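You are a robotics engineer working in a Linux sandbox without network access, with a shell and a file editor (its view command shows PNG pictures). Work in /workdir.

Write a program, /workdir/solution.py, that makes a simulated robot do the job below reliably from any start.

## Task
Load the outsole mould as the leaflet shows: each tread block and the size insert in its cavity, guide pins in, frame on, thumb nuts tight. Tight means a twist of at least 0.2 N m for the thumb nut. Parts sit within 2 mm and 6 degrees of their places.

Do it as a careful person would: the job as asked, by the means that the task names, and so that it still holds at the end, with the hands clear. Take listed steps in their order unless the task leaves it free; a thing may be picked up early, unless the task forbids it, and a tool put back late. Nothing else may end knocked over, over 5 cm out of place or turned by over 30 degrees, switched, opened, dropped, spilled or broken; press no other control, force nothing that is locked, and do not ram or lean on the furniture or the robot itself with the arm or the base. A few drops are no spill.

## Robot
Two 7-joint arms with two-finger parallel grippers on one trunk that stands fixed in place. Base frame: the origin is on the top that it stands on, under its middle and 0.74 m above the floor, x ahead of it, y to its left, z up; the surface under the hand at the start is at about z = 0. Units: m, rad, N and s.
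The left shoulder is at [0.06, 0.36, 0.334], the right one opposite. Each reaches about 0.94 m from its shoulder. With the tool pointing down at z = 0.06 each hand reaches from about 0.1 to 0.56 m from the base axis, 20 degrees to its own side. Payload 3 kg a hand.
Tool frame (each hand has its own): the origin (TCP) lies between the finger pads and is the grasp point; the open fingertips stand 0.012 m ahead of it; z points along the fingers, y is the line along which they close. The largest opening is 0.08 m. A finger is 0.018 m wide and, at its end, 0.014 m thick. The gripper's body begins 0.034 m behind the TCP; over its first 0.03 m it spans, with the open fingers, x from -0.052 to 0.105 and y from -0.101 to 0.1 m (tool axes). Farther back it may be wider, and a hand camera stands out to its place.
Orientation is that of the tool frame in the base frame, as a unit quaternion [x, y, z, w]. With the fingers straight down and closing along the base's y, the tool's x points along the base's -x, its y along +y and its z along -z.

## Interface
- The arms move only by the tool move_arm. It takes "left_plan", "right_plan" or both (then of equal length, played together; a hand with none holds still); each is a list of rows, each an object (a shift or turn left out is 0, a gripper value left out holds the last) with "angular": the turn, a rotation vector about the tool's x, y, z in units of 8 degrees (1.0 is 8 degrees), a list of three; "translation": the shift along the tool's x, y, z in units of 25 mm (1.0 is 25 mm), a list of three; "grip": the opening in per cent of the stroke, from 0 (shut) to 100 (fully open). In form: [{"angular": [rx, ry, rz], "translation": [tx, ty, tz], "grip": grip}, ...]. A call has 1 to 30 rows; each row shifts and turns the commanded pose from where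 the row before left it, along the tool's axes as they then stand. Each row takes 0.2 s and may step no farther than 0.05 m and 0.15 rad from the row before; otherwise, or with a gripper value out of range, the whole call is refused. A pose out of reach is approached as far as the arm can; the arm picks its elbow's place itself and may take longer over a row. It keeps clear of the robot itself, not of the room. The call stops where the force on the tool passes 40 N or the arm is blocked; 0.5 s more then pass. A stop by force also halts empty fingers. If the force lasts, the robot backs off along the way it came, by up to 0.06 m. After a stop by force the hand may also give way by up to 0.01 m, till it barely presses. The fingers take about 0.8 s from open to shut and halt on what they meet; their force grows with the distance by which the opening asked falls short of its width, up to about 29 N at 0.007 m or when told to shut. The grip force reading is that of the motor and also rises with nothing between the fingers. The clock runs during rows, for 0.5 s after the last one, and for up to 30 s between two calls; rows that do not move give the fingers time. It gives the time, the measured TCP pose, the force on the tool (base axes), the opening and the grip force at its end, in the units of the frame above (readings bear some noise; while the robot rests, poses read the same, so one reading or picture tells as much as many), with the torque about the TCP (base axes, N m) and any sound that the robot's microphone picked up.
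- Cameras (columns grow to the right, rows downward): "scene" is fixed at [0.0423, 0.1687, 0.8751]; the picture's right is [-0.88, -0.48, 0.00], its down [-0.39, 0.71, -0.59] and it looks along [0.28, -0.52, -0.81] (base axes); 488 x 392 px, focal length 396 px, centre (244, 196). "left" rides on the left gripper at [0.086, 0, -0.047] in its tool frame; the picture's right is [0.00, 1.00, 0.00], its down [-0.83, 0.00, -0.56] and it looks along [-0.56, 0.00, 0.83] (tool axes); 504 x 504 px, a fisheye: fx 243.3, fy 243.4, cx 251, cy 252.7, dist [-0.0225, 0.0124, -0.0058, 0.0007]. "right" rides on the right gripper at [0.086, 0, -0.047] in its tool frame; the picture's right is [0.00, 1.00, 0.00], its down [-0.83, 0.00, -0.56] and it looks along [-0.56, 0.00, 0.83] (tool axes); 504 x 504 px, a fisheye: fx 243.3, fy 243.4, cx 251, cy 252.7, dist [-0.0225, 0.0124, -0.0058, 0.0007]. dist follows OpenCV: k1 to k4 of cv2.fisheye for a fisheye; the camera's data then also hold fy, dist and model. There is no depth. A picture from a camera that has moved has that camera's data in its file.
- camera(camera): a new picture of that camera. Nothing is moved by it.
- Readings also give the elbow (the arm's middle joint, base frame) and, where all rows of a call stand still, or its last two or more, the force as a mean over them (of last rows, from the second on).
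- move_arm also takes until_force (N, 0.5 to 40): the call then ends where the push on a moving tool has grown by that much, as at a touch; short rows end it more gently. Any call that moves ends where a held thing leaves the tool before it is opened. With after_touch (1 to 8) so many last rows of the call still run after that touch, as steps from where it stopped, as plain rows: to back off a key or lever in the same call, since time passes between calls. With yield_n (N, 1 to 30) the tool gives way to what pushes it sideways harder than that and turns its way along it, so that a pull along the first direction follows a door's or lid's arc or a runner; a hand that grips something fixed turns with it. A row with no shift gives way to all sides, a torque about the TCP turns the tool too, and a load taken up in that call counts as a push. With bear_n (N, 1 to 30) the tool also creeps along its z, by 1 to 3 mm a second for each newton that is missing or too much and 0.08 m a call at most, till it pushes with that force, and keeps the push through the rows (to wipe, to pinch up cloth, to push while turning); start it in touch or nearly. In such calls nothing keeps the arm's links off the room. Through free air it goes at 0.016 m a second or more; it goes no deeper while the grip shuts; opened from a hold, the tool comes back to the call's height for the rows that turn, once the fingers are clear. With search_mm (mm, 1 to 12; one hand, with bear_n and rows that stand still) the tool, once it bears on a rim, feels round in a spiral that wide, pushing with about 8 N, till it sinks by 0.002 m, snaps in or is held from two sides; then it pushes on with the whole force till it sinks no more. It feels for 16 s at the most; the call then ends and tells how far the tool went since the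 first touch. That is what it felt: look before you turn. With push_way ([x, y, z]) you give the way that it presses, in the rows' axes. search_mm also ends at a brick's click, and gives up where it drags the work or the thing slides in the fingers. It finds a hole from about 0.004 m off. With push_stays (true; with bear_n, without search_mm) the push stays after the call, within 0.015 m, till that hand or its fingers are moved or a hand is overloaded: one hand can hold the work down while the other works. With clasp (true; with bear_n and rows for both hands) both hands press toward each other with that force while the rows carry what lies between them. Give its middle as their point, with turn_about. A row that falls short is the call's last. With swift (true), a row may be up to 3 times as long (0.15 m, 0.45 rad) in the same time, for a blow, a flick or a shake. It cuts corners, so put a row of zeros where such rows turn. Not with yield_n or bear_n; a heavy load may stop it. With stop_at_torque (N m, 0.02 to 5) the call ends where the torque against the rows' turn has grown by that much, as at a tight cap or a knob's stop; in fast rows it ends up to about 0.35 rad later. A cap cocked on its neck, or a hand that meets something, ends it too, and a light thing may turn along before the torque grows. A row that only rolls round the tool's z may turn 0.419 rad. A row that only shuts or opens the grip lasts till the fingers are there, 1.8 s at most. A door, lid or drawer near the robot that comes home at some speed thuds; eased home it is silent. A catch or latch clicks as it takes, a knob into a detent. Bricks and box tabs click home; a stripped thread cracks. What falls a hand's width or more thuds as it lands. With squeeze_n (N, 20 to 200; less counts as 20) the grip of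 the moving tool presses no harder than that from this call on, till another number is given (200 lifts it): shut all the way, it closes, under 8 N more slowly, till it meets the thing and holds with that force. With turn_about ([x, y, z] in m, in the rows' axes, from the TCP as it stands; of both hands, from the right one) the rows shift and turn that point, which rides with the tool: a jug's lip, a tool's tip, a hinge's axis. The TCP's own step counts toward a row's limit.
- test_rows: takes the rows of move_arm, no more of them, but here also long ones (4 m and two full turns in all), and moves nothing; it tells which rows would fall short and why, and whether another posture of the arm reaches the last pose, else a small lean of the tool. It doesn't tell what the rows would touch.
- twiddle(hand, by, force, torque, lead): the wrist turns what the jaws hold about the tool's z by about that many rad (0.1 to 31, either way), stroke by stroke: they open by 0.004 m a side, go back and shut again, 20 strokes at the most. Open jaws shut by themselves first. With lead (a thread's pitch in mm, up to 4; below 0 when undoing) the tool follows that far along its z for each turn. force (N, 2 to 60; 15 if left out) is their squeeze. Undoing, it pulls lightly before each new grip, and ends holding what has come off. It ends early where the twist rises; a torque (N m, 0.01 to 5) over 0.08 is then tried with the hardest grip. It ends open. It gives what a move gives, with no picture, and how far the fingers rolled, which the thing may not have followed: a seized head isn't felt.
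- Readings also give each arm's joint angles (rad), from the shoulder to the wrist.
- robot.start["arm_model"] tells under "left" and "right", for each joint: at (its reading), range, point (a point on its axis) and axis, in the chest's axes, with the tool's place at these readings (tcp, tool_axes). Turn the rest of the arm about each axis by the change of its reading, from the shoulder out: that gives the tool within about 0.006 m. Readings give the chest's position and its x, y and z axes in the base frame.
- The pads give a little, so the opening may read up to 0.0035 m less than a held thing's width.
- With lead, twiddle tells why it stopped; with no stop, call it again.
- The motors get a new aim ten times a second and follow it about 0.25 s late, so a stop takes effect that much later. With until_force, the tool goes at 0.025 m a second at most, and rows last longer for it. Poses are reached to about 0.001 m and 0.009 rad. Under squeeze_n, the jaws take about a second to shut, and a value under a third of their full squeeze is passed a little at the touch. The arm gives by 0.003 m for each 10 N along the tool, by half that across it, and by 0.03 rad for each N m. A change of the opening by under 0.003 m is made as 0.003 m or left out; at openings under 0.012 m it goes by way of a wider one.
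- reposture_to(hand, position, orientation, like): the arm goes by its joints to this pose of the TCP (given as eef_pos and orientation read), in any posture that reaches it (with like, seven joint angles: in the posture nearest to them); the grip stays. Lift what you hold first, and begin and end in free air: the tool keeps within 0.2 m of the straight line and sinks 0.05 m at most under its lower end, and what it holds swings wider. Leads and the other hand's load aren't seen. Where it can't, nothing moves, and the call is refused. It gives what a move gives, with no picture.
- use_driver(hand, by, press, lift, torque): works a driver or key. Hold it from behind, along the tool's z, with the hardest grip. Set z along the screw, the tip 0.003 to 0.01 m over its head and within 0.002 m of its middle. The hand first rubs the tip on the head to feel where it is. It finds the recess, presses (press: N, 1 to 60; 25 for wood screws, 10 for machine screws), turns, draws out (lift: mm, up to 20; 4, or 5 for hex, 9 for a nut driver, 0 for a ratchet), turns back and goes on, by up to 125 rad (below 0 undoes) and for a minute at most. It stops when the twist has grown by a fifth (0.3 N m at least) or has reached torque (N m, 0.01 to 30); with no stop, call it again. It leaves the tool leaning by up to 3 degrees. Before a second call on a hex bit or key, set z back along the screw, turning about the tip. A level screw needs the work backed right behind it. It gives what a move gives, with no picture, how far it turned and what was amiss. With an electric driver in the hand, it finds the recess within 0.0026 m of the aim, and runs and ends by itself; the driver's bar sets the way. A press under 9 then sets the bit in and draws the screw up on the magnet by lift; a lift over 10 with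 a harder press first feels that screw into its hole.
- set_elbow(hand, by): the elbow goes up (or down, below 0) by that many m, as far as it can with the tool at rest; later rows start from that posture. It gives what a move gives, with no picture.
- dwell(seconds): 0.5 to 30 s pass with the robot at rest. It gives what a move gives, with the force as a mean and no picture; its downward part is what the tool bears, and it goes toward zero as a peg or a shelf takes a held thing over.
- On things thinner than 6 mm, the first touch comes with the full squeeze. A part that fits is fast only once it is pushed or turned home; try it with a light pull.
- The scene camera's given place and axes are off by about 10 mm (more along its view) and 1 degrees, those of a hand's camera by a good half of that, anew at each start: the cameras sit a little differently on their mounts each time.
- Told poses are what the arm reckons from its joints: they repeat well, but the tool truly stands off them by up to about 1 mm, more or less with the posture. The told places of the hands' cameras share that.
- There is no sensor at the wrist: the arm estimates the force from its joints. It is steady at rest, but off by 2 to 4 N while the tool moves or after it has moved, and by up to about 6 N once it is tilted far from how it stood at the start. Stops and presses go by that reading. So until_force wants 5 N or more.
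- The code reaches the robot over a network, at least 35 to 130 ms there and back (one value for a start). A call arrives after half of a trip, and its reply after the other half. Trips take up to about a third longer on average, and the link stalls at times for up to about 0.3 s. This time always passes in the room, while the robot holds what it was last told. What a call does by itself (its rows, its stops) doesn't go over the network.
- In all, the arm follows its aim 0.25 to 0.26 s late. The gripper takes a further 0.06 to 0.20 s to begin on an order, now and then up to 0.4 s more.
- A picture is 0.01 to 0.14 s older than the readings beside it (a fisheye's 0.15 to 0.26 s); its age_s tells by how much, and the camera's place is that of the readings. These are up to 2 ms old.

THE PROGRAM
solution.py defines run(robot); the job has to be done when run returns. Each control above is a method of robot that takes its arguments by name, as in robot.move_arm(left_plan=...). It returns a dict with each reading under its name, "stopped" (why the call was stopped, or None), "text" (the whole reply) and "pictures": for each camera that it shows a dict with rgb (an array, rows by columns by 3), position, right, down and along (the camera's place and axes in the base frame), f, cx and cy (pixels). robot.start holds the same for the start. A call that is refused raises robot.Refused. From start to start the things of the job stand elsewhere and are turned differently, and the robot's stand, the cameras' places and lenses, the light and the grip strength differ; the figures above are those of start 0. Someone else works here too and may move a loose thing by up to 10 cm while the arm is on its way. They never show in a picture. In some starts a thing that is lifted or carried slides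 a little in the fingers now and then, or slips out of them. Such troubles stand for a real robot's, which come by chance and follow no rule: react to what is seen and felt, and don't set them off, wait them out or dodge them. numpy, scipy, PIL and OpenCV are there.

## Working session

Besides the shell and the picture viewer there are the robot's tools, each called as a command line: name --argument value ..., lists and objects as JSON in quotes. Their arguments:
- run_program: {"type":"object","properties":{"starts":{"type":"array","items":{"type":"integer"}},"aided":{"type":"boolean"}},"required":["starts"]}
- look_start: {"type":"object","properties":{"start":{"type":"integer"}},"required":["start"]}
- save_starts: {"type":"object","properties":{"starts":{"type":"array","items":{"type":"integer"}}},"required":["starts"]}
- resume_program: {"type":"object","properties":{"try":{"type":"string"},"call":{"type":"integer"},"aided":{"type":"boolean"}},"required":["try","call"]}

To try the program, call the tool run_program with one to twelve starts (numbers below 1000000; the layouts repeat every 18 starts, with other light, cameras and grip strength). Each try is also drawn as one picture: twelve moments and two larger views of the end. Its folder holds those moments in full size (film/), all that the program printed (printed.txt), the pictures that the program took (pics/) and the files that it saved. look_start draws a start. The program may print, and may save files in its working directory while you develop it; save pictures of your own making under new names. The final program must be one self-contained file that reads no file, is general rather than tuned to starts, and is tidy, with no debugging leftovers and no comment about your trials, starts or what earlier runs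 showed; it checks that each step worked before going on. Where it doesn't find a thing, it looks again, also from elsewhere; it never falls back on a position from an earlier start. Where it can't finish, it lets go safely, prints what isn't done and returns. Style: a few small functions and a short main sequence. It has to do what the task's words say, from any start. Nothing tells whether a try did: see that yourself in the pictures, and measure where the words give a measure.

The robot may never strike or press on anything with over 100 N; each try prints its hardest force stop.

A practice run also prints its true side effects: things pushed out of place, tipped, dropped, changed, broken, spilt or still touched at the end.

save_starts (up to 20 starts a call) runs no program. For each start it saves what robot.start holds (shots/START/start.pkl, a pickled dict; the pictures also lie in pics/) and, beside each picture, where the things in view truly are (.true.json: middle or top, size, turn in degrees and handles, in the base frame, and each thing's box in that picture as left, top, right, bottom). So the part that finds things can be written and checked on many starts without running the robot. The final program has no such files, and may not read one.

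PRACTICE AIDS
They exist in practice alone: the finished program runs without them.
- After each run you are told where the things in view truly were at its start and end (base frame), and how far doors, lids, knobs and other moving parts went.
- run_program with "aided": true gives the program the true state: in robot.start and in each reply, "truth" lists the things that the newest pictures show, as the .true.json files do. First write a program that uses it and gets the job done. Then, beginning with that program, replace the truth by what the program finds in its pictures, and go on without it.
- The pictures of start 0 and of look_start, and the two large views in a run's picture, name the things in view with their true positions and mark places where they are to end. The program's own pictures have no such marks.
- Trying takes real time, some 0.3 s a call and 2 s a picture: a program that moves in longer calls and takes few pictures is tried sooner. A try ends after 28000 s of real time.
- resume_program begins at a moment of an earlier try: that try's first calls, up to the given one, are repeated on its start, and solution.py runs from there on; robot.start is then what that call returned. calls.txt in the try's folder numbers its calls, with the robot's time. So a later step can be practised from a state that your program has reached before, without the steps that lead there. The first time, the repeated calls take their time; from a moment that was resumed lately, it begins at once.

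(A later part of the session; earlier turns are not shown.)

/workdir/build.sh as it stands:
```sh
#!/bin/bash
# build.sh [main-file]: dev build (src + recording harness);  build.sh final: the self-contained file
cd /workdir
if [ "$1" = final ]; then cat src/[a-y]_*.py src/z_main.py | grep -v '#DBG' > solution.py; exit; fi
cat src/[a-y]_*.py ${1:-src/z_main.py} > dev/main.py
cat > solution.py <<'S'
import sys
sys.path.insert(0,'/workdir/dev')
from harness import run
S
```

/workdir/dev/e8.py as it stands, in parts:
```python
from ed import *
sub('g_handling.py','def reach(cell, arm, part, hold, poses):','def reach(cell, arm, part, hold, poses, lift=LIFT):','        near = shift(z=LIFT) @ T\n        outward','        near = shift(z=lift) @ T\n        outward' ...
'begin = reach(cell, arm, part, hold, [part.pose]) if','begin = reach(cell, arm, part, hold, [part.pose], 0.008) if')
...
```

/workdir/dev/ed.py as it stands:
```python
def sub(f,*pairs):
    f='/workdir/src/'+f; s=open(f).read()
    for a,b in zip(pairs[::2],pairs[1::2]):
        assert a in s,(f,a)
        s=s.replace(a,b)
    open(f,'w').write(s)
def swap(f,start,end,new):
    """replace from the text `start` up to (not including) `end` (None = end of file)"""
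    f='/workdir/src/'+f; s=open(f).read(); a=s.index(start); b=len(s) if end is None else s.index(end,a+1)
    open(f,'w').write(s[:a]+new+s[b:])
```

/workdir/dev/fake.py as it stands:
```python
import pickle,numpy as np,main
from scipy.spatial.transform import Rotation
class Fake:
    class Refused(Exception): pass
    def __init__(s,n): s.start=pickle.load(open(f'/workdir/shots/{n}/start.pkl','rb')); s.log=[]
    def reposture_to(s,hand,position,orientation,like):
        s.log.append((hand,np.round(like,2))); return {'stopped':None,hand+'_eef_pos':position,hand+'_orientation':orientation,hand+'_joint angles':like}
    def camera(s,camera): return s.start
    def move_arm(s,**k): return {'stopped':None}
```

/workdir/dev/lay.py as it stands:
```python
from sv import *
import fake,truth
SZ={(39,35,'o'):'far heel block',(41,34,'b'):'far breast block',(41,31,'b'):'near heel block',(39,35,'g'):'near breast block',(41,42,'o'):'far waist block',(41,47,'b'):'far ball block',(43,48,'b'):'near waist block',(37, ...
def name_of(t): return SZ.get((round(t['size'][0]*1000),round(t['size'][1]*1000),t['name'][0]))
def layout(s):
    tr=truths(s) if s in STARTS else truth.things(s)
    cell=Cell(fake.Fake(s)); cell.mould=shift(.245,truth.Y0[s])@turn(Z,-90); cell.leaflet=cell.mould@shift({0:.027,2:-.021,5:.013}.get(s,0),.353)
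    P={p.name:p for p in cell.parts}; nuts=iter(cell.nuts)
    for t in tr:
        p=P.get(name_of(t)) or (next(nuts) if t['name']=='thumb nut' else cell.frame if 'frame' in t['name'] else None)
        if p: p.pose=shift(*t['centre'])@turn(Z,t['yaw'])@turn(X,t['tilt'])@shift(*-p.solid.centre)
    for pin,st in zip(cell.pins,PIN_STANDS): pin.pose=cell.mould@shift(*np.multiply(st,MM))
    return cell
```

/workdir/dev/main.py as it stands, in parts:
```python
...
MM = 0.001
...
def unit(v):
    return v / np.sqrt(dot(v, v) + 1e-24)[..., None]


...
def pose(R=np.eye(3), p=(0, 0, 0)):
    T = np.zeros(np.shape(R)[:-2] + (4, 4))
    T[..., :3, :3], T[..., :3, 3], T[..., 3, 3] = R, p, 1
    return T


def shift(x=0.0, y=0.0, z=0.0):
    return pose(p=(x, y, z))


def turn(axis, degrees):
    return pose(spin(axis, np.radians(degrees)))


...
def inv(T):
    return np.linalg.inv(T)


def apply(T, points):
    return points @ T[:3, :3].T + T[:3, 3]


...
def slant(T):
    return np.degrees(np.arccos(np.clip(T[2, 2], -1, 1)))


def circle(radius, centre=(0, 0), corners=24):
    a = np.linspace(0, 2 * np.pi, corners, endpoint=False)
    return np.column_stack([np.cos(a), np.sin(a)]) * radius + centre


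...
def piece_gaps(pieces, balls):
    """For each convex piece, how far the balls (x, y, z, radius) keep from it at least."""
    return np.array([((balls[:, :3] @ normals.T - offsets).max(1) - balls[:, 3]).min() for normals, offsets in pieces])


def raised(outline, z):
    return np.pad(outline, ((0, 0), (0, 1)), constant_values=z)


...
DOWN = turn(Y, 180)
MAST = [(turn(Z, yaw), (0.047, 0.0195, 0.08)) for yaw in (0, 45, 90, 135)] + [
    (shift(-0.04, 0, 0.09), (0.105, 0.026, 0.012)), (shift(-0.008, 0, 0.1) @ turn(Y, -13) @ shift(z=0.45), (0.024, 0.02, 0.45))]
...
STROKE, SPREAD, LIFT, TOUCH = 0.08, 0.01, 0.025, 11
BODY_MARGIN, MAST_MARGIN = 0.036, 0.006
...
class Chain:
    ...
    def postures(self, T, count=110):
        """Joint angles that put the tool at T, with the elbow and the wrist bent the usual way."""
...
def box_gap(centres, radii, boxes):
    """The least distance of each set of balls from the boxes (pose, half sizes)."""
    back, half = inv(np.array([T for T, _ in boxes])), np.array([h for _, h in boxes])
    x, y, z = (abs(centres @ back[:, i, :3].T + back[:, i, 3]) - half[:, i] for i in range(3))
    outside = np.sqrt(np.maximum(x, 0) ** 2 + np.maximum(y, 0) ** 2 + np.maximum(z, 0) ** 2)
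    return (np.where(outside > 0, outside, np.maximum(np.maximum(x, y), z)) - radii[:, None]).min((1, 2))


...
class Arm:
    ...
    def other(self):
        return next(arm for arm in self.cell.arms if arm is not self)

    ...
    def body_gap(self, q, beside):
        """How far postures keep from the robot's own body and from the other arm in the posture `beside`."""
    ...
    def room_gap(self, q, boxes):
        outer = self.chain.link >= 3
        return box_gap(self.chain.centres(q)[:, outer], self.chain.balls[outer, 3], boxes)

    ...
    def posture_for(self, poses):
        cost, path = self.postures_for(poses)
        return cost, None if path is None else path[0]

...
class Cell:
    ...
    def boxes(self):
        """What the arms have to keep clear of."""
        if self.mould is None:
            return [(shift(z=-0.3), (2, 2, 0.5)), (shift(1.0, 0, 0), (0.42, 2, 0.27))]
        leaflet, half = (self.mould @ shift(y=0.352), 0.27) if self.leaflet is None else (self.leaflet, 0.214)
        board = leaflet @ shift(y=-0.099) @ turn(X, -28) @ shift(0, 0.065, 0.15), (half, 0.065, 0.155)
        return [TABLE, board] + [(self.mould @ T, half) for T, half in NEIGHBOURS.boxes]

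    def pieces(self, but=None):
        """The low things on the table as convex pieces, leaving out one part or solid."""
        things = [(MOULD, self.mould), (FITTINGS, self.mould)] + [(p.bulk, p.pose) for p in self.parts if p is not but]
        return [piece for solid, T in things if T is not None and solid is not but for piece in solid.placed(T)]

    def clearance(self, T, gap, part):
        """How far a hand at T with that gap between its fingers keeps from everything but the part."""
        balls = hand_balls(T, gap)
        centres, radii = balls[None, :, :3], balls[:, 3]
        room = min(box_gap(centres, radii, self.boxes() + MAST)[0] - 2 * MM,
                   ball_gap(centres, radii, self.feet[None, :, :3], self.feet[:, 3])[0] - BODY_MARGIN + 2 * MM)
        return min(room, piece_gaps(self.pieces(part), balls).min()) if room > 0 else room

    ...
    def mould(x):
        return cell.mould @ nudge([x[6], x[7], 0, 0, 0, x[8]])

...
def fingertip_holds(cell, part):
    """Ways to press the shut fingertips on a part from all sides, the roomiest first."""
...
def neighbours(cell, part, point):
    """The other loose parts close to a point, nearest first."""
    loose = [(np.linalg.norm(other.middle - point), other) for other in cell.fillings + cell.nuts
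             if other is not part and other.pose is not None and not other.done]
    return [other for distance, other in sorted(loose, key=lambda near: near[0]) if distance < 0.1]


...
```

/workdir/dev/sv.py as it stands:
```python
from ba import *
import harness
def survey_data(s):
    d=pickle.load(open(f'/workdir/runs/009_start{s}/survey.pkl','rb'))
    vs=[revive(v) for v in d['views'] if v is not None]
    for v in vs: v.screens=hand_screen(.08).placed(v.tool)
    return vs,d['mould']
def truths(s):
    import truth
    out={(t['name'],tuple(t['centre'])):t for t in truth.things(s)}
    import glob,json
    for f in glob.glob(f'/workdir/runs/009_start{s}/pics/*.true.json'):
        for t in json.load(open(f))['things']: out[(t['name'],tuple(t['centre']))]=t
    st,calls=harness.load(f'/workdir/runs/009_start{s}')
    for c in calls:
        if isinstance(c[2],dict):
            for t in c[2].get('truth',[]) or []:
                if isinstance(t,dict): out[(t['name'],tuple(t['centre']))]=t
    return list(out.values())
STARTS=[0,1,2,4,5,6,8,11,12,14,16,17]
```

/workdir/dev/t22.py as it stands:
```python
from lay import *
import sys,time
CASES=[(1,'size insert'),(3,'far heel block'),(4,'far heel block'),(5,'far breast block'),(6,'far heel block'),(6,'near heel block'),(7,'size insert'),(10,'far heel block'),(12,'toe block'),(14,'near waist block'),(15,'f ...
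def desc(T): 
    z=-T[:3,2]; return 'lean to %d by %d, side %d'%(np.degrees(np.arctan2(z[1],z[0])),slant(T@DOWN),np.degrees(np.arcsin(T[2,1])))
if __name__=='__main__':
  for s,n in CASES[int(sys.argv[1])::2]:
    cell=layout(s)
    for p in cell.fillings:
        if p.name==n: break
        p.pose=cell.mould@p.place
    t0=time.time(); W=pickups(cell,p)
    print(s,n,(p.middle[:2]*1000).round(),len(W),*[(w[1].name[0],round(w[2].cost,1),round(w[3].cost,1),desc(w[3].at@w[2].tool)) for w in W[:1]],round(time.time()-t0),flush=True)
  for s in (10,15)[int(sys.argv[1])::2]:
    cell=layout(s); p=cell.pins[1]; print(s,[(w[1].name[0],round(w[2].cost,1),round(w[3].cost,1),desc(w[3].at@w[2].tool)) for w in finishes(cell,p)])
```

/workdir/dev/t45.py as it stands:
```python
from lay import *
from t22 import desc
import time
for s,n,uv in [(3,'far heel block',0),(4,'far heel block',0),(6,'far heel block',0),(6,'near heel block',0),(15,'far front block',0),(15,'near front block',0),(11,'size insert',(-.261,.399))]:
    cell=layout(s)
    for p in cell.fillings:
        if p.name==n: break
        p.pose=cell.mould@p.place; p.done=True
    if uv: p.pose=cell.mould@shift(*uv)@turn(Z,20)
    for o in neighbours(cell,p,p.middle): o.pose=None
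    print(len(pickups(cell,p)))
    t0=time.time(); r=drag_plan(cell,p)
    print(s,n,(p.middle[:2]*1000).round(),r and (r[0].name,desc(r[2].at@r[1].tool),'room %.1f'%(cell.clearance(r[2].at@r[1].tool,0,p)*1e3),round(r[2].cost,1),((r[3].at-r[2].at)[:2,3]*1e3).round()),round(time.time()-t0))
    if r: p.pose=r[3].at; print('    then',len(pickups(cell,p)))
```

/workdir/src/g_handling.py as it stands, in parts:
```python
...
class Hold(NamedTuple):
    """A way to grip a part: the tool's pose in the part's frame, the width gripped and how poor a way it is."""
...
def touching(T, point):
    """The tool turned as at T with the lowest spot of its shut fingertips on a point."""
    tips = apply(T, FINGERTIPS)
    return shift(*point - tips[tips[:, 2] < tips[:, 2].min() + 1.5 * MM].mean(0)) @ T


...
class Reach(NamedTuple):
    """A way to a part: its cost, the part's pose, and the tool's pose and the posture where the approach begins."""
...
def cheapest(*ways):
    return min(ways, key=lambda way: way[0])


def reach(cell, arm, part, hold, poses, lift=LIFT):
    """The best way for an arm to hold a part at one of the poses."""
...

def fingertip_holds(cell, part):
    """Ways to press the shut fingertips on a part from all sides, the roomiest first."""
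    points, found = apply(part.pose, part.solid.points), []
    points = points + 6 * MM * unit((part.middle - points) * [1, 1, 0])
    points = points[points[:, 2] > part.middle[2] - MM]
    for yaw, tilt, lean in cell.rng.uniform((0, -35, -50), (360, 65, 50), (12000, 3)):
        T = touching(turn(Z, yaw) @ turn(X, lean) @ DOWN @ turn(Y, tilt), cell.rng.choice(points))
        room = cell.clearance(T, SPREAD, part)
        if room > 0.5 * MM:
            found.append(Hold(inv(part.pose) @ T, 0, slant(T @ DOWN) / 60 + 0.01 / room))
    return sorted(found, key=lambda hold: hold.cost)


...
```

```bash
cd /workdir/dev; cat > t47.py <<'E'
from lay import *
from t22 import desc
cell=layout(4); p=cell.fillings[1]; cell.fillings[0].pose=cell.mould@cell.fillings[0].place
for o in neighbours(cell,p,p.middle): o.pose=None
H=fingertip_holds(cell,p); arm=cell.arms[1]; n=0
for h in H:
    T=p.pose@h.tool; near=shift(z=.008)@T
    if not np.isfinite(arm.posture_for([T])[0]): continue
    n+=1
    if n>2: break
    for t in (T,near,near@shift(z=-.05)):
        q=arm.chain.postures(t); b=arm.body_gap(q,arm.other.rest); r=arm.room_gap(q,cell.boxes())-.003
        print(len(q),(b*1e3).round(0)[np.minimum(b,r)>-.01],(r*1e3).round(0)[np.minimum(b,r)>-.01],q[np.minimum(b,r).argmax()].round(2))
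print(arm.chain.least,arm.chain.most)
E
OMP_NUM_THREADS=1 timeout 550 python t47.py
```

```text
1 [7.] [7.] [ 1.35  1.23 -1.09  3.    1.37  1.23  0.4 ]Traceback (most recent call last):
  File "/workdir/dev/t47.py", line 13, in <module>
    print(len(q),(b*1e3).round(0)[np.minimum(b,r)>-.01],(r*1e3).round(0)[np.minimum(b,r)>-.01],q[np.minimum(b,r).argmax()].round(2))
                                                                                                 ~~~~~~~~~~~~~~~~~~~~~~^^
ValueError: attempt to get argmax of an empty sequence
```

```bash
cd /workdir; cat > dev/e9.py <<'E'
from ed import *
swap('g_handling.py','def fingertip_holds',None,'''def fingertip_holds(cell, arm, part):
    """Good ways to press the shut fingertips on a part, bred from random ones: cost, hold, reach."""
    points = apply(part.pose, part.solid.points) - part.middle
    points = (points - 6 * MM * unit(points * [1, 1, 0]))[points[:, 2] > -MM]

    def rate(x):
        point = part.middle + points[np.linalg.norm(points[:, :2] - x[3:], axis=1).argmin()]
        T = touching(turn(Z, x[0]) @ turn(X, x[1]) @ DOWN @ turn(Y, x[2]), point)
        room, hold = cell.clearance(T, SPREAD, part), Hold(inv(part.pose) @ T, 0, slant(T @ DOWN) / 60)
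        if room < MM or not np.isfinite(arm.posture_for([T])[0]):
            return np.inf, hold, Reach(), x
        begin = reach(cell, arm, part, hold, [part.pose], 0.008)
        return hold.cost + 0.01 / room + min(begin.cost, 9), hold, begin, x

    pool, best = cell.rng.uniform((0, -45, -35, -0.03, -0.03), (360, 45, 65, 0.03, 0.03), (12000, 5)), []
    for spread in (8, 5, 3, 0):
        best = sorted(best + [way for way in map(rate, pool) if np.isfinite(way[0])], key=lambda way: way[0])[:12]
        pool = [way[3] + cell.rng.normal(0, spread, 5) * (1, 1, 1, MM, MM) for way in best for _ in range(50)]
    return [way[:3] for way in best if np.isfinite(way[2].cost)]


def drag_plan(cell, part):
    """A plan that draws a part with the shut fingertips to where there is more room: arm, hold, both reaches."""
    def room(way):
        path = np.linspace(part.middle + way / 4, part.middle + way, 5)
        return min(piece_gaps(cell.pieces(part), np.pad(path, ((0, 0), (0, 1)))).min() / 0.03, 1) ** 3 * min(
            box_gap(path[None, -1:] + 0.1 * Z, np.zeros(1), cell.boxes()[1:] + MAST)[0],
            (np.linalg.norm(cell.feet[:, :3] - path[-1], axis=1) - cell.feet[:, 3]).min() - BODY_MARGIN)

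    ways, best = [(room(way), way) for way in raised(circle(0.06), 0)], (np.inf,)
    for arm in cell.arms:
        for (cost, hold, begin), (space, way) in itertools.product(fingertip_holds(cell, arm, part), ways):
            if space > 0.02 and cost + 0.05 / space + 1 < best[0]:
                end = reach(cell, arm, part, hold, [shift(*way) @ part.pose])
                path = [shift(*way * share) @ part.pose @ hold.tool for share in (0, 0.2, 0.5, 1)]
                strain, q = arm.posture_for([begin.hover] + path)
                best = cheapest(best, (cost + 0.05 / space + end.cost + strain, arm, hold, begin._replace(posture=q), end))
    return best[1:]
''')
E
cd dev; python e9.py; cd ..; ./build.sh; cd dev;  OMP_NUM_THREADS=1 timeout 550 python t45.py
```

```text
0
3 far heel block [ 622. -305.] ('right', 'lean to -101 by 40, side -19', 'room 10.6', np.float64(0.6), array([-30., -52.])) 22
    then 19
0
4 far heel block [ 147. -493.] ('right', 'lean to 5 by 33, side -30', 'room 4.9', np.float64(2.1), array([58., 16.])) 9
    then 1
0
6 far heel block [  31. -240.] ('right', 'lean to 56 by 53, side 3', 'room 7.9', np.float64(0.8), array([42., 42.])) 13
    then 12
0
6 near heel block [620. 214.] ('left', 'lean to 97 by 23, side -6', 'room 9.7', np.float64(0.7), array([-16.,  58.])) 29
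    then 14
0
15 far front block [ 129. -460.] ('right', 'lean to -2 by 53, side -9', 'room 10.2', np.float64(0.7), array([60.,  0.])) 29
    then 11
0
15 near front block [ 133. -533.] ('right', 'lean to -22 by 29, side -27', 'room 10.2', np.float64(1.4), array([58., 16.])) 41
    then 4
0
11 size insert [642. -89.] ('right', 'lean to 136 by 56, side -8', 'room 9.6', np.float64(0.7), array([-58., -16.])) 28
    then 2
```

run_program --starts '[3,4,6,8,11,15]' --aided true

```text
start 3: the program ran to its end; ended at 759 s after 201 calls; force stops 0; side effects: none; picture: runs/020_start3/film.png
truly, at the start (base frame, m): orange tread block middle [0.223, -0.336, 0.01], turned 74.0 degrees; black tread block middle [0.382, -0.385, 0.01], turned -30.0 degrees; grey tread block middle [0.038, -0.126, 0.01], turned 64.0 degrees; grey tread block middle [0.583, -0.388, 0.01], turned -84.0 degrees; black tread block middle [0.129, -0.128, 0.01], turned -106.0 degrees; black tread block middle [0.383, 0.187, 0.01], turned -22.0 degrees; orange tread block middle [0.531, 0.289, 0.01], turned -13.0 degrees; grey tread block middle [0.134, -0.239, 0.01], turned 31.0 degrees; black tread block middle [0.118, 0.063, 0.01], turned -108.0 degrees; black tread block middle [0.294, 0.158, 0.01], turned 159.0 degrees; orange tread block middle [0.622, -0.305, 0.01], turned -176.0 degrees; brass size insert middle [0.211, 0.184, 0.008], turned 13.0 degrees; blue mould frame middle [0.413, -0.048, 0.016], turned -91.0 degrees; guide pin middle [0.468, 0.242, 0.027], turned 90.0 degrees; guide pin middle [0.468, -0.342, 0.027], turned 90.0 degrees; thumb nut middle [0.157, 0.205, 0.009], turned 169.0 degrees
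truly, at the end (base frame, m): orange tread block middle [0.223, -0.336, 0.01], turned 74.0 degrees; black tread block middle [0.382, -0.385, 0.01], turned -30.0 degrees; grey tread block middle [0.038, -0.126, 0.01], turned 64.0 degrees; grey tread block middle [0.335, -0.29, 0.01], turned -180.0 degrees; black tread block middle [0.129, -0.128, 0.01], turned -106.0 degrees; black tread block middle [0.383, 0.187, 0.01], turned -22.0 degrees; orange tread block middle [0.531, 0.289, 0.01], turned -13.0 degrees; grey tread block middle [0.134, -0.239, 0.01], turned 31.0 degrees; black tread block middle [0.118, 0.063, 0.01], turned -108.0 degrees; black tread block middle [0.294, 0.158, 0.01], turned 159.0 degrees; orange tread block middle [0.623, -0.304, 0.01], turned -176.0 degrees; brass size insert middle [0.242, -0.02, 0.022], turned -90.0 degrees; blue mould frame middle [0.413, -0.048, 0.016], turned -91.0 degrees; guide pin middle [0.468, 0.242, 0.027], turned 90.0 degrees; guide pin middle [0.468, -0.342, 0.027], turned 90.0 degrees; thumb nut middle [0.157, 0.205, 0.009], turned 169.0 degrees
end call 196 t 751
Not done: far heel block, far breast block, near heel block, near breast block, far waist block, far ball block, near waist block, near ball block, far front block, near front block, toe block, heel guide pin, toe guide pin, frame, far thumb nut, near thumb nut
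 real 1349 s, in calls 623 s

start 4: the program ran to its end; ended at 645 s after 194 calls; force stops 0; side effects: none; picture: runs/020_start4/film.png
truly, at the start (base frame, m): orange tread block middle [0.543, -0.452, 0.01], turned 118.0 degrees; black tread block middle [0.182, -0.416, 0.01], turned -64.0 degrees; grey tread block middle [0.373, -0.445, 0.01], turned -93.0 degrees; grey tread block middle [0.293, -0.415, 0.01], turned 30.0 degrees; black tread block middle [0.1, -0.072, 0.01], turned -79.0 degrees; black tread block middle [0.12, 0.028, 0.01], turned 24.0 degrees; orange tread block middle [0.308, 0.14, 0.01], turned -152.0 degrees; grey tread block middle [0.092, -0.203, 0.01], turned -7.0 degrees; black tread block middle [0.22, 0.084, 0.01], turned -102.0 degrees; black tread block middle [0.411, 0.104, 0.01], turned -1.0 degrees; orange tread block middle [0.147, -0.493, 0.01], turned 33.0 degrees; brass size insert middle [0.524, 0.172, 0.008], turned -128.0 degrees; blue mould frame middle [0.418, -0.15, 0.016], turned -90.0 degrees; guide pin middle [0.468, 0.142, 0.027], turned 90.0 degrees; guide pin middle [0.468, -0.442, 0.027], turned 90.0 degrees; thumb nut middle [0.422, -0.086, 0.013], turned 7.0 degrees
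truly, at the end (base frame, m): orange tread block middle [0.543, -0.452, 0.01], turned 118.0 degrees; black tread block middle [0.187, -0.39, 0.01], turned -60.0 degrees; grey tread block middle [0.373, -0.445, 0.01], turned -93.0 degrees; grey tread block middle [0.293, -0.415, 0.01], turned 30.0 degrees; black tread block middle [0.1, -0.072, 0.01], turned -79.0 degrees; black tread block middle [0.12, 0.028, 0.01], turned 24.0 degrees; orange tread block middle [0.308, 0.14, 0.01], turned -152.0 degrees; grey tread block middle [0.092, -0.203, 0.01], turned -7.0 degrees; black tread block middle [0.22, 0.084, 0.01], turned -102.0 degrees; black tread block middle [0.411, 0.104, 0.01], turned -1.0 degrees; orange tread block middle [0.153, -0.491, 0.01], turned 34.0 degrees; brass size insert middle [0.242, -0.12, 0.022], turned -90.0 degrees; blue mould frame middle [0.418, -0.15, 0.016], turned -90.0 degrees; guide pin middle [0.468, 0.142, 0.027], turned 90.0 degrees; guide pin middle [0.468, -0.442, 0.027], turned 90.0 degrees; thumb nut middle [0.422, -0.086, 0.013], turned 7.0 degrees
end call 188 t 633
Not done: far heel block, far breast block, near heel block, near breast block, far waist block, far ball block, near waist block, near ball block, far front block, near front block, toe block, heel guide pin, toe guide pin, frame, far thumb nut, near thumb nut
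 real 1114 s, in calls 566 s

start 6: the program ran to its end; ended at 533 s after 152 calls; force stops 0; side effects: none; picture: runs/020_start6/film.png
truly, at the start (base frame, m): orange tread block middle [0.14, -0.155, 0.01], turned -48.0 degrees; black tread block middle [0.3, -0.269, 0.01], turned 18.0 degrees; grey tread block middle [0.384, -0.359, 0.01], turned -33.0 degrees; grey tread block middle [0.133, -0.252, 0.01], turned -176.0 degrees; black tread block middle [0.206, 0.199, 0.01], turned 140.0 degrees; black tread block middle [0.328, 0.194, 0.01], turned -94.0 degrees; orange tread block middle [0.086, -0.008, 0.01], turned -16.0 degrees; grey tread block middle [0.2, -0.272, 0.01], turned 46.0 degrees; black tread block middle [0.202, 0.279, 0.01], turned -76.0 degrees; black tread block middle [0.62, 0.214, 0.01], turned 42.0 degrees; orange tread block middle [0.031, -0.24, 0.01], turned -41.0 degrees; brass size insert middle [0.131, 0.056, 0.008], turned 114.0 degrees; blue mould frame middle [0.418, -0.05, 0.016], turned -90.0 degrees; guide pin middle [0.468, 0.242, 0.027], turned 90.0 degrees; guide pin middle [0.468, -0.342, 0.027], turned 90.0 degrees; thumb nut middle [0.238, 0.194, 0.009], turned 173.0 degrees
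truly, at the end (base frame, m): orange tread block middle [0.14, -0.155, 0.01], turned -48.0 degrees; black tread block middle [0.3, -0.269, 0.01], turned 18.0 degrees; grey tread block middle [0.384, -0.359, 0.01], turned -33.0 degrees; grey tread block middle [0.133, -0.252, 0.01], turned -176.0 degrees; black tread block middle [0.206, 0.199, 0.01], turned 140.0 degrees; black tread block middle [0.328, 0.194, 0.01], turned -94.0 degrees; orange tread block middle [0.086, -0.008, 0.01], turned -16.0 degrees; grey tread block middle [0.2, -0.272, 0.01], turned 46.0 degrees; black tread block middle [0.202, 0.279, 0.01], turned -76.0 degrees; black tread block middle [0.62, 0.214, 0.01], turned 42.0 degrees; orange tread block middle [0.028, -0.243, 0.01], turned -39.0 degrees; brass size insert middle [0.242, -0.02, 0.022], turned -89.0 degrees; blue mould frame middle [0.418, -0.05, 0.016], turned -90.0 degrees; guide pin middle [0.468, 0.242, 0.027], turned 90.0 degrees; guide pin middle [0.468, -0.342, 0.027], turned 90.0 degrees; thumb nut middle [0.238, 0.194, 0.009], turned 173.0 degrees
end call 148 t 527
Not done: far heel block, far breast block, near heel block, near breast block, far waist block, far ball block, near waist block, near ball block, far front block, near front block, toe block, heel guide pin, toe guide pin, frame, far thumb nut, near thumb nut
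 real 946 s, in calls 455 s

start 8: the program ran to its end; ended at 834 s after 465 calls; force stops 3, the hardest at 40 N; side effects: none; picture: runs/020_start8/film.png
truly, at the start (base frame, m): orange tread block middle [0.107, -0.041, 0.01], turned 26.0 degrees; black tread block middle [0.591, -0.377, 0.01], turned 104.0 degrees; grey tread block middle [0.112, -0.162, 0.01], turned -172.0 degrees; grey tread block middle [0.35, -0.391, 0.01], turned 174.0 degrees; black tread block middle [0.277, 0.247, 0.01], turned 17.0 degrees; black tread block middle [0.203, 0.155, 0.01], turned -83.0 degrees; orange tread block middle [0.57, 0.251, 0.01], turned 175.0 degrees; grey tread block middle [0.449, -0.429, 0.01], turned -128.0 degrees; black tread block middle [0.097, 0.038, 0.01], turned -67.0 degrees; black tread block middle [0.023, 0.162, 0.01], turned 130.0 degrees; orange tread block middle [0.333, -0.256, 0.01], turned -109.0 degrees; brass size insert middle [0.359, 0.277, 0.008], turned 19.0 degrees; blue mould frame middle [0.418, -0.05, 0.016], turned -90.0 degrees; guide pin middle [0.468, 0.242, 0.027], turned 90.0 degrees; guide pin middle [0.468, -0.342, 0.027], turned 90.0 degrees; thumb nut middle [0.206, 0.125, 0.01], turned 146.0 degrees
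truly, at the end (base frame, m): orange tread block middle [0.25, -0.164, 0.024], turned -90.0 degrees; black tread block middle [0.225, -0.134, 0.024], turned -90.0 degrees; grey tread block middle [0.267, -0.132, 0.024], turned -90.0 degrees; grey tread block middle [0.223, -0.098, 0.024], turned -90.0 degrees; black tread block middle [0.267, -0.099, 0.024], turned -90.0 degrees; black tread block middle [0.224, -0.06, 0.024], turned -90.0 degrees; orange tread block middle [0.264, -0.061, 0.024], turned -90.0 degrees; grey tread block middle [0.228, 0.02, 0.024], turned -90.0 degrees; black tread block middle [0.261, 0.019, 0.024], turned -90.0 degrees; black tread block middle [0.227, 0.057, 0.024], turned -90.0 degrees; orange tread block middle [0.26, 0.058, 0.024], turned -90.0 degrees; brass size insert middle [0.242, -0.02, 0.022], turned -90.0 degrees; blue mould frame middle [0.246, -0.05, 0.024], turned -90.0 degrees; guide pin middle [0.296, 0.08, 0.026], turned -131.0 degrees; thumb nut middle [0.203, 0.121, 0.012], turned 155.0 degrees; thumb nut middle [0.301, -0.045, 0.037], turned -92.0 degrees
end call 461 t 825
Not done: far thumb nut, near thumb nut
 real 1113 s, in calls 1012 s

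start 11: the program ran to its end; ended at 1396 s after 398 calls; force stops 1, the hardest at 40 N; side effects: none; picture: runs/020_start11/film.png
truly, at the start (base frame, m): orange tread block middle [0.399, -0.566, 0.01], turned -151.0 degrees; black tread block middle [0.389, -0.679, 0.01], turned 118.0 degrees; grey tread block middle [0.031, -0.576, 0.01], turned 179.0 degrees; grey tread block middle [0.169, -0.564, 0.01], turned -98.0 degrees; black tread block middle [0.211, -0.059, 0.01], turned -12.0 degrees; black tread block middle [0.207, -0.142, 0.01], turned -112.0 degrees; orange tread block middle [0.086, -0.227, 0.01], turned 13.0 degrees; grey tread block middle [0.219, -0.654, 0.01], turned -48.0 degrees; black tread block middle [0.292, -0.041, 0.01], turned -116.0 degrees; orange tread block middle [0.288, -0.587, 0.01], turned -79.0 degrees; brass size insert middle [0.564, -0.06, 0.008], turned 17.0 degrees; blue mould frame middle [0.418, -0.35, 0.016], turned -90.0 degrees; guide pin middle [0.468, -0.058, 0.027], turned 90.0 degrees; guide pin middle [0.468, -0.642, 0.027], turned 90.0 degrees; thumb nut middle [0.227, -0.245, 0.027], turned 42.0 degrees; thumb nut middle [0.191, -0.526, 0.009], turned -157.0 degrees
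truly, at the end (base frame, m): orange tread block middle [0.399, -0.566, 0.01], turned -151.0 degrees; black tread block middle [0.389, -0.679, 0.01], turned 118.0 degrees; grey tread block middle [0.031, -0.576, 0.01], turned 179.0 degrees; grey tread block middle [0.169, -0.564, 0.01], turned -97.0 degrees; black tread block middle [0.211, -0.059, 0.01], turned -12.0 degrees; black tread block middle [0.207, -0.142, 0.01], turned -112.0 degrees; orange tread block middle [0.086, -0.227, 0.01], turned 13.0 degrees; grey tread block middle [0.219, -0.654, 0.01], turned -48.0 degrees; black tread block middle [0.074, -0.083, 0.01], turned 18.0 degrees; black tread block middle [0.292, -0.041, 0.01], turned -116.0 degrees; orange tread block middle [0.158, -0.503, 0.012], turned 103.0 degrees; brass size insert middle [0.242, -0.32, 0.022], turned -90.0 degrees; blue mould frame middle [0.418, -0.35, 0.016], turned -90.0 degrees; guide pin middle [0.468, -0.058, 0.027], turned 90.0 degrees; guide pin middle [0.468, -0.642, 0.027], turned 90.0 degrees; thumb nut middle [0.359, -0.11, 0.009], turned 67.0 degrees
/workdir/dev/main.py:453: RuntimeWarning: invalid value encountered in multiply
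  scores.append(np.where(np.isfinite(second), np.sqrt(abs(least * second)), 0))
end call 395 t 1359
Not done: far heel block, far breast block, near heel block, near breast block, far waist block, far ball block, near waist block, near ball block, far front block, near front block, toe block, heel guide pin, toe guide pin, frame, far thumb nut, near thumb nut
 real 3688 s, in calls 1295 s

start 15: the program ran to its end; ended at 1055 s after 371 calls; force stops 1, the hardest at 40 N; side effects: none; picture: runs/020_start15/film.png
truly, at the start (base frame, m): orange tread block middle [0.482, -0.555, 0.01], turned -98.0 degrees; black tread block middle [0.133, -0.533, 0.01], turned 2.0 degrees; grey tread block middle [0.129, -0.46, 0.01], turned 18.0 degrees; grey tread block middle [0.288, -0.474, 0.01], turned -158.0 degrees; black tread block middle [0.154, -0.235, 0.01], turned 137.0 degrees; black tread block middle [0.303, 0.031, 0.01], turned 23.0 degrees; orange tread block middle [0.063, 0.129, 0.01], turned -10.0 degrees; grey tread block middle [0.388, -0.542, 0.01], turned 16.0 degrees; black tread block middle [0.182, 0.085, 0.01], turned -96.0 degrees; black tread block middle [0.404, -0.002, 0.01], turned -166.0 degrees; orange tread block middle [0.335, -0.408, 0.01], turned 1.0 degrees; brass size insert middle [0.056, -0.141, 0.008], turned 45.0 degrees; blue mould frame middle [0.412, -0.202, 0.016], turned -90.0 degrees; guide pin middle [0.468, 0.092, 0.027], turned 90.0 degrees; guide pin middle [0.468, -0.492, 0.027], turned 90.0 degrees; thumb nut middle [0.275, 0.098, 0.009], turned 141.0 degrees
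truly, at the end (base frame, m): orange tread block middle [0.482, -0.555, 0.01], turned -98.0 degrees; black tread block middle [0.133, -0.533, 0.01], turned 2.0 degrees; grey tread block middle [0.132, -0.458, 0.01], turned 18.0 degrees; grey tread block middle [0.224, -0.248, 0.024], turned -90.0 degrees; black tread block middle [0.267, -0.249, 0.024], turned -90.0 degrees; black tread block middle [0.224, -0.21, 0.024], turned -90.0 degrees; orange tread block middle [0.263, -0.211, 0.024], turned -90.0 degrees; grey tread block middle [0.229, -0.13, 0.024], turned -90.0 degrees; black tread block middle [0.26, -0.13, 0.024], turned -90.0 degrees; black tread block middle [0.227, -0.092, 0.024], turned -90.0 degrees; orange tread block middle [0.261, -0.092, 0.024], turned -90.0 degrees; brass size insert middle [0.242, -0.17, 0.022], turned -90.0 degrees; blue mould frame middle [0.412, -0.202, 0.016], turned -90.0 degrees; guide pin middle [0.468, -0.492, 0.027], turned 90.0 degrees; thumb nut middle [0.275, 0.098, 0.009], turned 141.0 degrees; thumb nut middle [0.277, -0.51, 0.009], turned 120.0 degrees
end call 366 t 1047
Not done: far front block, near front block, toe block, heel guide pin, toe guide pin, frame, far thumb nut, near thumb nut
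 real 1762 s, in calls 1028 s
```

```bash
cd /workdir; for s in 3 4; do echo == $s; grep -v "view\|noticed" runs/020_start$s/log.txt | cut -c1-150 | head -48; done
```

```text
== 3
right 4 mount [  2.    3.5  11.9   3.1   7.7 -13.8  -4.9   2.9  16.2] rms 0.45
mould [244.92 -50.71] -89.90417797166207
left 4 mount [-0.8  2.1  4.1  5.7  0.2 -1.  -1.1 -0.1 -3. ] rms 0.21
mould [244.81 -49.65] -90.07387012014065
frame 0.91 [ -1.27 167.38  12.31   1.25   0.72  -6.45] leaflet [ -1.07 353.3    0.     0.     0.     3.19]
   examined far thumb nut 0.66 slant 1 [-253.9  -88.1    8.2] 2 TRUE [0.  0.7 0.8] yaw 169 tilt 0
   examined near thumb nut 0.68 slant 2 [218.4 168.9   7.9] 3 TRUE none
size insert call 48 t 101
   direct size insert right tilt 0 0 slant 0 0 width 22 0.0 0.5 1.0 
   confirm size insert 0.81 [-0.2 -3.9 -0.2 | -0.0 -0.0 1.0] TRUE [-0.1  2.2  0.2] yaw -1 tilt 0
   grip 0.0 of 22.0 [0.7 0.0 0.5 | -0.0 0.1 0.1]
size insert: it is not between the fingers
size insert call 54 t 111
   direct size insert right tilt 0 0 slant 0 0 width 22 0.0 0.5 1.0 
   confirm size insert 0.77 [-2.5 -4.8 0.0 | -0.0 -0.1 180.0] TRUE [-0.   0.5 -0. ] yaw 0 tilt 0
size insert: it is not where it was seen
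size insert call 59 t 119
   direct size insert right tilt 0 0 slant 0 0 width 22 0.0 0.5 1.0 
   confirm size insert 0.82 [0.0 -0.5 -0.1 | 0.0 0.0 0.4] TRUE [-0.3  1.   0.1] yaw 0 tilt 0
   grip 21.5 of 22.0 [-0.0 -0.2 0.2 | -0.1 -0.1 -0.2]
   mould 0.86 [0.8 -0.2 -0.4 | -0.1 -0.1 0.2]
   down 0.4 [-0.3 -0.1 0.4 | -0.0 0.3 -0.2] [-1.2  0.5  7.2] TRUE [0.4 0.4 0.5] yaw -0 tilt 0
   height 0.9 tilt 0 [-2.  -0.9  1.1] TRUE [0.4 0.4 0.5] yaw -0 tilt 0
far heel block call 73 t 139
   relay near ball block right tilt 0 0 slant 0 0 width 10 0.0 0.5 1.3 
   confirm near ball block 0.75 [1.6 0.4 -0.2 | -0.0 -0.1 -0.2] TRUE [-0.1  0.8  0.2] yaw 0 tilt 0
   grip 9.7 of 10.0 [-0.1 -0.0 -0.0 | 0.1 -0.2 -0.2]
far heel block call 87 t 165
   drag 1.725546399719273 [-1.7  2.   1.6]
far heel block call 94 t 207
   drag 2.2799833029243515 [-1.3  1.   1.8]
far heel block call 102 t 249
   drag 3.1999067344122 [-2.2  1.8  1.6]
far heel block call 110 t 296
   drag 4.570005211666999 [-0.7  1.4  3.8]
far heel block call 120 t 347
   drag 2.0581547025159233 [-1.1  1.1  1.1]
far heel block call 129 t 395
   drag 2.711893393094331 [-1.7  1.6  1.4]
far heel block call 137 t 438
   drag 2.4459230863995534 [-1.2  1.6  2.1]
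far heel block call 145 t 479
   drag 3.9837106724533724 [-0.8  1.3  1.7]
far heel block call 154 t 526
   drag 3.1793137123145474 [-1.5  0.5  1.5]
far heel block call 163 t 574
   drag 1.7971100258981008 [-1.6  1.1  0.9]
far heel block call 171 t 617
== 4
right 4 mount [ 4.8  1.7 -0.7 -0.2 -3.4 -0.4 -2.4 -0.3 -0. ] rms 0.4
mould [ 243.85 -150.59] -90.08651121095647
left 4 mount [-3.1  2.6  9.  -4.7  4.8 -5.4 -0.8  1.2  4.2] rms 0.36
mould [ 245.08 -149.84] -89.84429643379451
frame 0.91 [  0.97 172.72  11.86   0.81  -0.39  -0.65] leaflet [  1.05 353.49   0.     0.     0.    -0.95]
   examined far thumb nut 0.70 slant 56 [173.4 218.7  12.7] 3 TRUE none
   examined near thumb nut 0.59 slant 89 [-63.6 177.1  13.6] 3 TRUE [ 0.  -0.2 -0.6] yaw 36 tilt 90
size insert call 51 t 99
   direct size insert left tilt 0 0 slant 0 0 width 22 0.0 0.5 0.6 
   confirm size insert 0.67 [0.6 -1.3 0.1 | 0.0 0.0 -1.8] TRUE [ 0.6 -0.8 -0.1] yaw 1 tilt 0
   grip 21.4 of 22.0 [-0.1 0.4 0.4 | 0.0 -0.0 -0.2]
   mould 0.76 [0.6 -0.7 0.5 | -0.1 0.0 -0.1]
   down -0.3 [-0.3 -0.1 -0.3 | -0.1 -0.2 0.0] [ 0.3 -0.2  0.5] TRUE [ 0.7  0.4 -0.5] yaw -0 tilt 0
   height -0.6 tilt 0 [-0.2  2.9  8. ] TRUE [ 0.7  0.4 -0.5] yaw -0 tilt 0
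far heel block call 68 t 128
   relay near front block right tilt 48 48 slant 0 0 width 17 2.8 0.9 1.5 
   confirm near front block 0.87 [-1.1 0.1 -0.3 | -0.0 -0.0 0.2] TRUE [0.5 1.1 0.3] yaw 0 tilt 0
   grip 14.8 of 16.9 [-0.1 -0.3 0.3 | -0.1 0.2 0.2]
far heel block call 83 t 151
   drag 1.6545395841230555 [ 0.9 -0.9  2.4]
far heel block call 91 t 190
   drag 5.475032358872169 [ 1.6 -0.6  1.7]
far heel block call 103 t 233
far heel block: it is out of reach
far heel block call 107 t 239
far heel block: the right arm finds no way
far heel block call 110 t 261
far heel block: the right arm finds no way
far heel block call 110 t 261
   drag -0.171239390308036 [1.  0.1 2.8]
far heel block call 118 t 309
   drag -0.3133834571703367 [-0.1  1.4  3. ]
far heel block call 129 t 357
   drag 2.601957766613573 [ 0.1 -0.5  1.3]
far heel block call 141 t 409
far heel block: it is out of reach
far heel block call 146 t 418
   drag 1.4651246788050867 [1.4 1.  2.6]
far heel block call 156 t 488
   drag 5.5341315559927775 [ 0.5 -0.7  3.1]
far heel block call 167 t 538
   drag 6.478665009449706 [1.8 0.3 0.5]
far heel block call 178 t 588
   drag -0.047588305399994674 [0.6 0.9 2.5]
Stopped: the far heel block could not be loaded.
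end call 188 t 633
Not done: far heel block, far breast block, near heel block, near breast block, far waist block, far ball block, near waist block, near ball block, fa
```

```bash
cd /workdir; for s in 8; do echo == $s; grep -v "view\|noticed\|confirm\|  mould\|  grip" runs/020_start$s/log.txt | cut -c1-170; done
```

```text
== 8
right 4 mount [  3.8   4.4 -18.6   4.5   7.3 -12.4  -5.6  -3.8  11.4] rms 0.34
mould [244.46 -49.58] -90.03671199977809
left 4 mount [ 2.9  2.1 -4.4  1.2 17.   1.7  0.7 -0.1  1.5] rms 0.19
mould [244.36 -50.3 ] -89.947934466815
frame 0.93 [  0.81 173.4   12.16   1.98  -0.06   2.13] leaflet [ -0.96 352.58   0.     0.     0.     2.23]
   examined far thumb nut 0.44 slant 166 [-174.6  -39.4   16.7] 3 TRUE [ 1.2  0.8 -6.7] yaw -84 tilt 9
   examined far thumb nut 0.67 slant 3 [-32.6  12.4  29.5] 3 TRUE [ 1.2 -0.4 -0.5] yaw 57 tilt 3
   examined near thumb nut 0.59 slant 5 [-175.4  -39.2   11.5] 3 TRUE [ 1.  -0.  -1.5] yaw 145 tilt 9
size insert call 59 t 116
   relay far thumb nut left tilt 3 0 slant 3 0 width 27 0.0 0.4 1.2 
size insert call 72 t 145
   direct size insert right tilt 0 0 slant 0 0 width 22 0.0 0.6 1.0 
   down 0.2 [0.6 -0.0 0.2 | 0.3 -0.0 0.2] [-0.6  0.5  2.6] TRUE [ 0.2 -1.3  0.2] yaw 1 tilt 0
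   height 0.7 tilt 0 [1.  2.7 2.5] TRUE [ 0.2 -1.3  0.2] yaw 1 tilt 0
far heel block call 91 t 179
   direct far heel block left tilt 0 0 slant 0 0 width 10 0.0 0.4 0.7 
   down -0.3 [0.2 0.1 -0.3 | 0.1 -0.1 0.1] [ 0.4  0.  -0.3] TRUE [ 0.   0.9 -0.5] yaw -0 tilt 0
   height -0.6 tilt 0 [-0.2  1.6  2.1] TRUE [ 0.   0.9 -0.5] yaw -0 tilt 0
far breast block call 109 t 209
   relay far breast block right tilt 22 22 slant 0 0 width 16 1.2 1.0 0.6 
far breast block call 123 t 232
   direct far breast block right tilt 0 0 slant 0 0 width 10 0.0 0.7 0.6 
   down -0.3 [-0.2 0.6 -0.3 | 0.0 0.1 -0.1] [2.7 2.7 4.9] TRUE [ 1.2 -1.4 -0.1] yaw 0 tilt 0
   height 0.3 tilt 0 [2.1 1.4 4.5] TRUE [ 0.2 -1.4 -0.1] yaw 0 tilt 0
near heel block call 139 t 254
   direct near heel block right tilt 15 15 slant 0 0 width 10 0.6 1.0 0.6 
   down 2.4 [0.5 0.9 2.4 | 0.2 -0.3 -0.0] [2.5 0.6 1. ] TRUE [ 0.6 -0.3  2.8] yaw -0 tilt 0
   down 5.6 [-2.4 0.1 5.6 | 0.1 -0.1 0.2] [0.5 2.  2.1] TRUE [-0.4  3.7  5.8] yaw -0 tilt 0
   down -0.4 [1.4 0.0 -0.4 | 0.1 0.1 -0.0] [0.  4.3 4. ] TRUE [-0.4 -0.3 -0.2] yaw -0 tilt 0
   height 0.0 tilt 15 [2.1 1.  2.5] TRUE [-0.4 -0.3 -0.2] yaw -0 tilt 0
near breast block call 163 t 288
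   direct near breast block right tilt 0 0 slant 0 0 width 10 0.0 0.8 1.0 
   down 0.0 [0.1 -0.1 0.0 | 0.0 -0.1 -0.2] [1.7 2.5 7.6] TRUE [-0.2 -1.   0.1] yaw 0 tilt 0
   height 0.4 tilt 0 [0.8 5.1 5.7] TRUE [-0.2 -1.   0.1] yaw 0 tilt 0
far waist block call 181 t 319
   direct far waist block left tilt 0 0 slant 0 0 width 16 0.3 0.4 0.4 
   down -0.7 [0.7 -0.4 -0.7 | -0.1 -0.1 -0.1] [-1.9  0.8  4. ] TRUE [ 0.2 -0.4 -0.3] yaw -1 tilt 0
   height -0.3 tilt 0 [-0.2  2.   2. ] TRUE [ 0.2 -0.4 -0.3] yaw -1 tilt 0
far ball block call 201 t 353
   direct far ball block right tilt 0 0 slant 0 0 width 10 0.0 0.5 0.9 
   down -0.8 [-0.5 0.6 -0.8 | 0.1 0.2 0.0] [2.5 4.4 3. ] TRUE [-0.3  0.4 -0.2] yaw 0 tilt 0
   height -0.1 tilt 0 [1.4 2.1 4.1] TRUE [ 0.7  0.4 -0.2] yaw 0 tilt 0
near waist block call 221 t 382
   direct near waist block right tilt 0 0 slant 0 0 width 10 0.0 0.4 1.3 
   down -0.4 [0.3 -0.2 -0.4 | -0.1 0.2 0.2] [1.5 1.6 0.6] TRUE [ 0.1  0.3 -0. ] yaw 0 tilt 0
near waist block: stopped in row 6 (right hand): the force on the tool passed its limit at 40 N (the readings are from after the stop); the commanded pose is now the meas
near waist block call 238 t 405
   height -0.3 tilt 0 [-0.2  1.5  2.1] TRUE [0.3 0.4 0. ] yaw -0 tilt 0
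near ball block call 245 t 423
   direct near ball block left tilt 12 12 slant 0 0 width 16 0.8 0.5 0.7 
   down -0.1 [-0.2 0.0 -0.1 | 0.2 0.2 0.0] [-0.2  1.5  2.4] TRUE [ 0.4  0.3 -0.1] yaw -0 tilt 1
   height -0.5 tilt 12 [1.9 2.6 0.2] TRUE [ 0.4  0.3 -0.1] yaw -0 tilt 0
far front block call 264 t 451
   direct far front block left tilt 12 12 slant 0 0 width 10 0.5 0.6 0.5 
   down -0.9 [0.3 -0.2 -0.9 | 0.1 -0.1 -0.0] [-0.9  1.9  0.7] TRUE [-0.1 -0.3 -0.4] yaw 0 tilt 0
   height -1.1 tilt 12 [-0.6  3.2  3.7] TRUE [-0.1 -0.3 -0.4] yaw 0 tilt 0
near front block call 281 t 477
   direct near front block right tilt 0 0 slant 0 0 width 10 0.0 0.8 2.1 
   down 0.7 [-1.0 0.0 0.7 | -0.2 0.1 0.0] [0.5 1.  2.1] TRUE [0.1 0.1 1.1] yaw -0 tilt 0
near front block: stopped in row 6 (right hand): the force on the tool passed its limit at 40 N (the readings are from after the stop); the commanded pose is now the meas
near front block call 303 t 514
   height -0.8 tilt 0 [-0.3  4.   6.1] TRUE [ 0.9 -0.1  0. ] yaw -0 tilt 0
toe block call 311 t 539
   direct toe block left tilt 12 12 slant 0 0 width 16 0.8 1.0 0.7 
   down -0.3 [0.3 0.2 -0.3 | -0.0 0.1 0.1] [0.7 2.9 5. ] TRUE [ 0.5 -0.   0.2] yaw 1 tilt 2
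   height -0.5 tilt 12 [0.5 2.9 8.4] TRUE [ 0.5 -0.   0.2] yaw -0 tilt 0
heel guide pin call 329 t 569
   direct heel guide pin right tilt 0 0 slant 0 0 width 10 0.0 0.4 0.3 
   down -0.6 [-0.0 0.2 -0.6 | 0.1 -0.0 -0.0] [1.6 1.2 6.1] TRUE [-0.3 -1.1 -0.1] yaw 0 tilt 0
   height -0.1 tilt 0 [3.4 2.7 2.8] TRUE [-0.3 -1.1 -1.1] yaw 0 tilt 0
toe guide pin call 349 t 605
   direct toe guide pin left tilt 12 12 slant 0 0 width 10 0.5 0.5 0.4 
   down -0.5 [-0.1 -0.3 -0.5 | 0.1 0.2 -0.1] [1.3 2.  1.8] TRUE [ 0.9  0.9 -0.2] yaw 180 tilt 0
   height -0.7 tilt 12 [-1.2  2.8  7. ] TRUE [ 0.9  0.9 -1.2] yaw 180 tilt 1
frame call 369 t 640
   frame plan 2.0592448432089965 [(-90, 0), (-90, 28)]
   frame 0.81 [-1.0 0.1 -0.3 | -0.1 -0.0 -0.0]
   frame 0.91 [-2.0 0.1 -0.0 | -0.0 -0.0 -0.2]
   gaps [0.0264, 0.0267] [array([ 1.3,  3.9, -0.9]), array([ 1.5, -0.5,  1.1])]
   down [14.17 12.75] ['[0.6 1.4 14.2 | -0.2 -0.2 0.2]', '[0.7 -1.0 12.7 | -0.2 -0.1 0.4]'] [array([ 0.9,  1.7, -2.3]), array([ 0.6,  1.6, -2.7])]
   heights [0.3  0.88] TRUE [1.6 0.3 0. ] yaw -0 tilt 0
far thumb nut call 392 t 677
   direct far thumb nut right tilt 0 0 slant 0 0 width 27 0.0 0.4 1.0 210
   down [-0.4 -0.5 7.9 | -0.2 0.2 -0.2] [0.8 1.4 2.4] TRUE [-0.4 -0.   7.9] yaw 67 tilt 0
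   pull 0.0 [  4.   13.  -14.4] TRUE [-0.4 -0.   6.9] yaw -143 tilt 0
   stroke 210 +210 0 26.1 [ 2.4  8.  -0.6] [-0.33 -0.09 -0.03] [-0.2 0.4 0.8 | -0.1 -0.1 0.4]
   stroke 420 +210 0 26.1 [1.6 6.3 0.5] [-0.36 -0.03 -0.05] [-0.3 0.5 0.3 | -0.0 -0.2 0.4]
   stroke 631 +211 0 24.8 [2.8 8.2 1.9] [-0.55  0.04 -0.19] [-0.4 0.7 0.5 | -0.0 -0.2 0.6]
   stroke 841 +210 0 26.1 [1.8 7.7 0.7] [-0.41 -0.06 -0.09] [-0.2 0.5 0.6 | -0.0 -0.2 0.4]
   stroke 1052 +210 0 26.1 [1.6 6.8 0.7] [-0.43  0.03 -0.12] [-0.5 0.5 0.6 | 0.1 -0.3 0.1]
   stroke 1262 +210 0 24.8 [1.4 7.1 1.8] [-0.44 -0.08  0.06] [-0.3 0.6 0.8 | -0.1 0.0 0.5]
   stroke 1472 +210 0 25.7 [2.7 7.4 0.8] [-0.27 -0.07 -0.02] [-0.2 0.7 0.8 | -0.1 -0.2 0.5]
   stroke 1683 +211 0 26.1 [3.3 6.7 0.3] [-0.18  0.07 -0.01] [-0.1 0.6 1.2 | -0.1 -0.1 0.7]
   stroke 1893 +210 0 24.8 [ 1.2  6.1 -0.1] [-0.31  0.03 -0.12] [0.0 0.6 1.5 | 0.2 -0.2 0.0]
   stroke 2104 +76 1 26.1 [0.  2.1 2.7] [-0.48 -0.06  0.  ] [0.0 0.0 -0.0 | 0.0 -0.0 0.0]
   stroke 2180 +24 2 24.4 [0.1 1.6 0.4] [-0.02  0.02 -0.12] [-0.0 0.0 -0.0 | 0.0 -0.0 0.0]
far thumb nut: stopped in row 6 (right hand): the force on the tool passed its limit at 40 N (the readings are from after the stop); the commanded pose is now the measure
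Stopped: the far thumb nut could not be loaded.
end call 461 t 825
Not done: far thumb nut, near thumb nut
```

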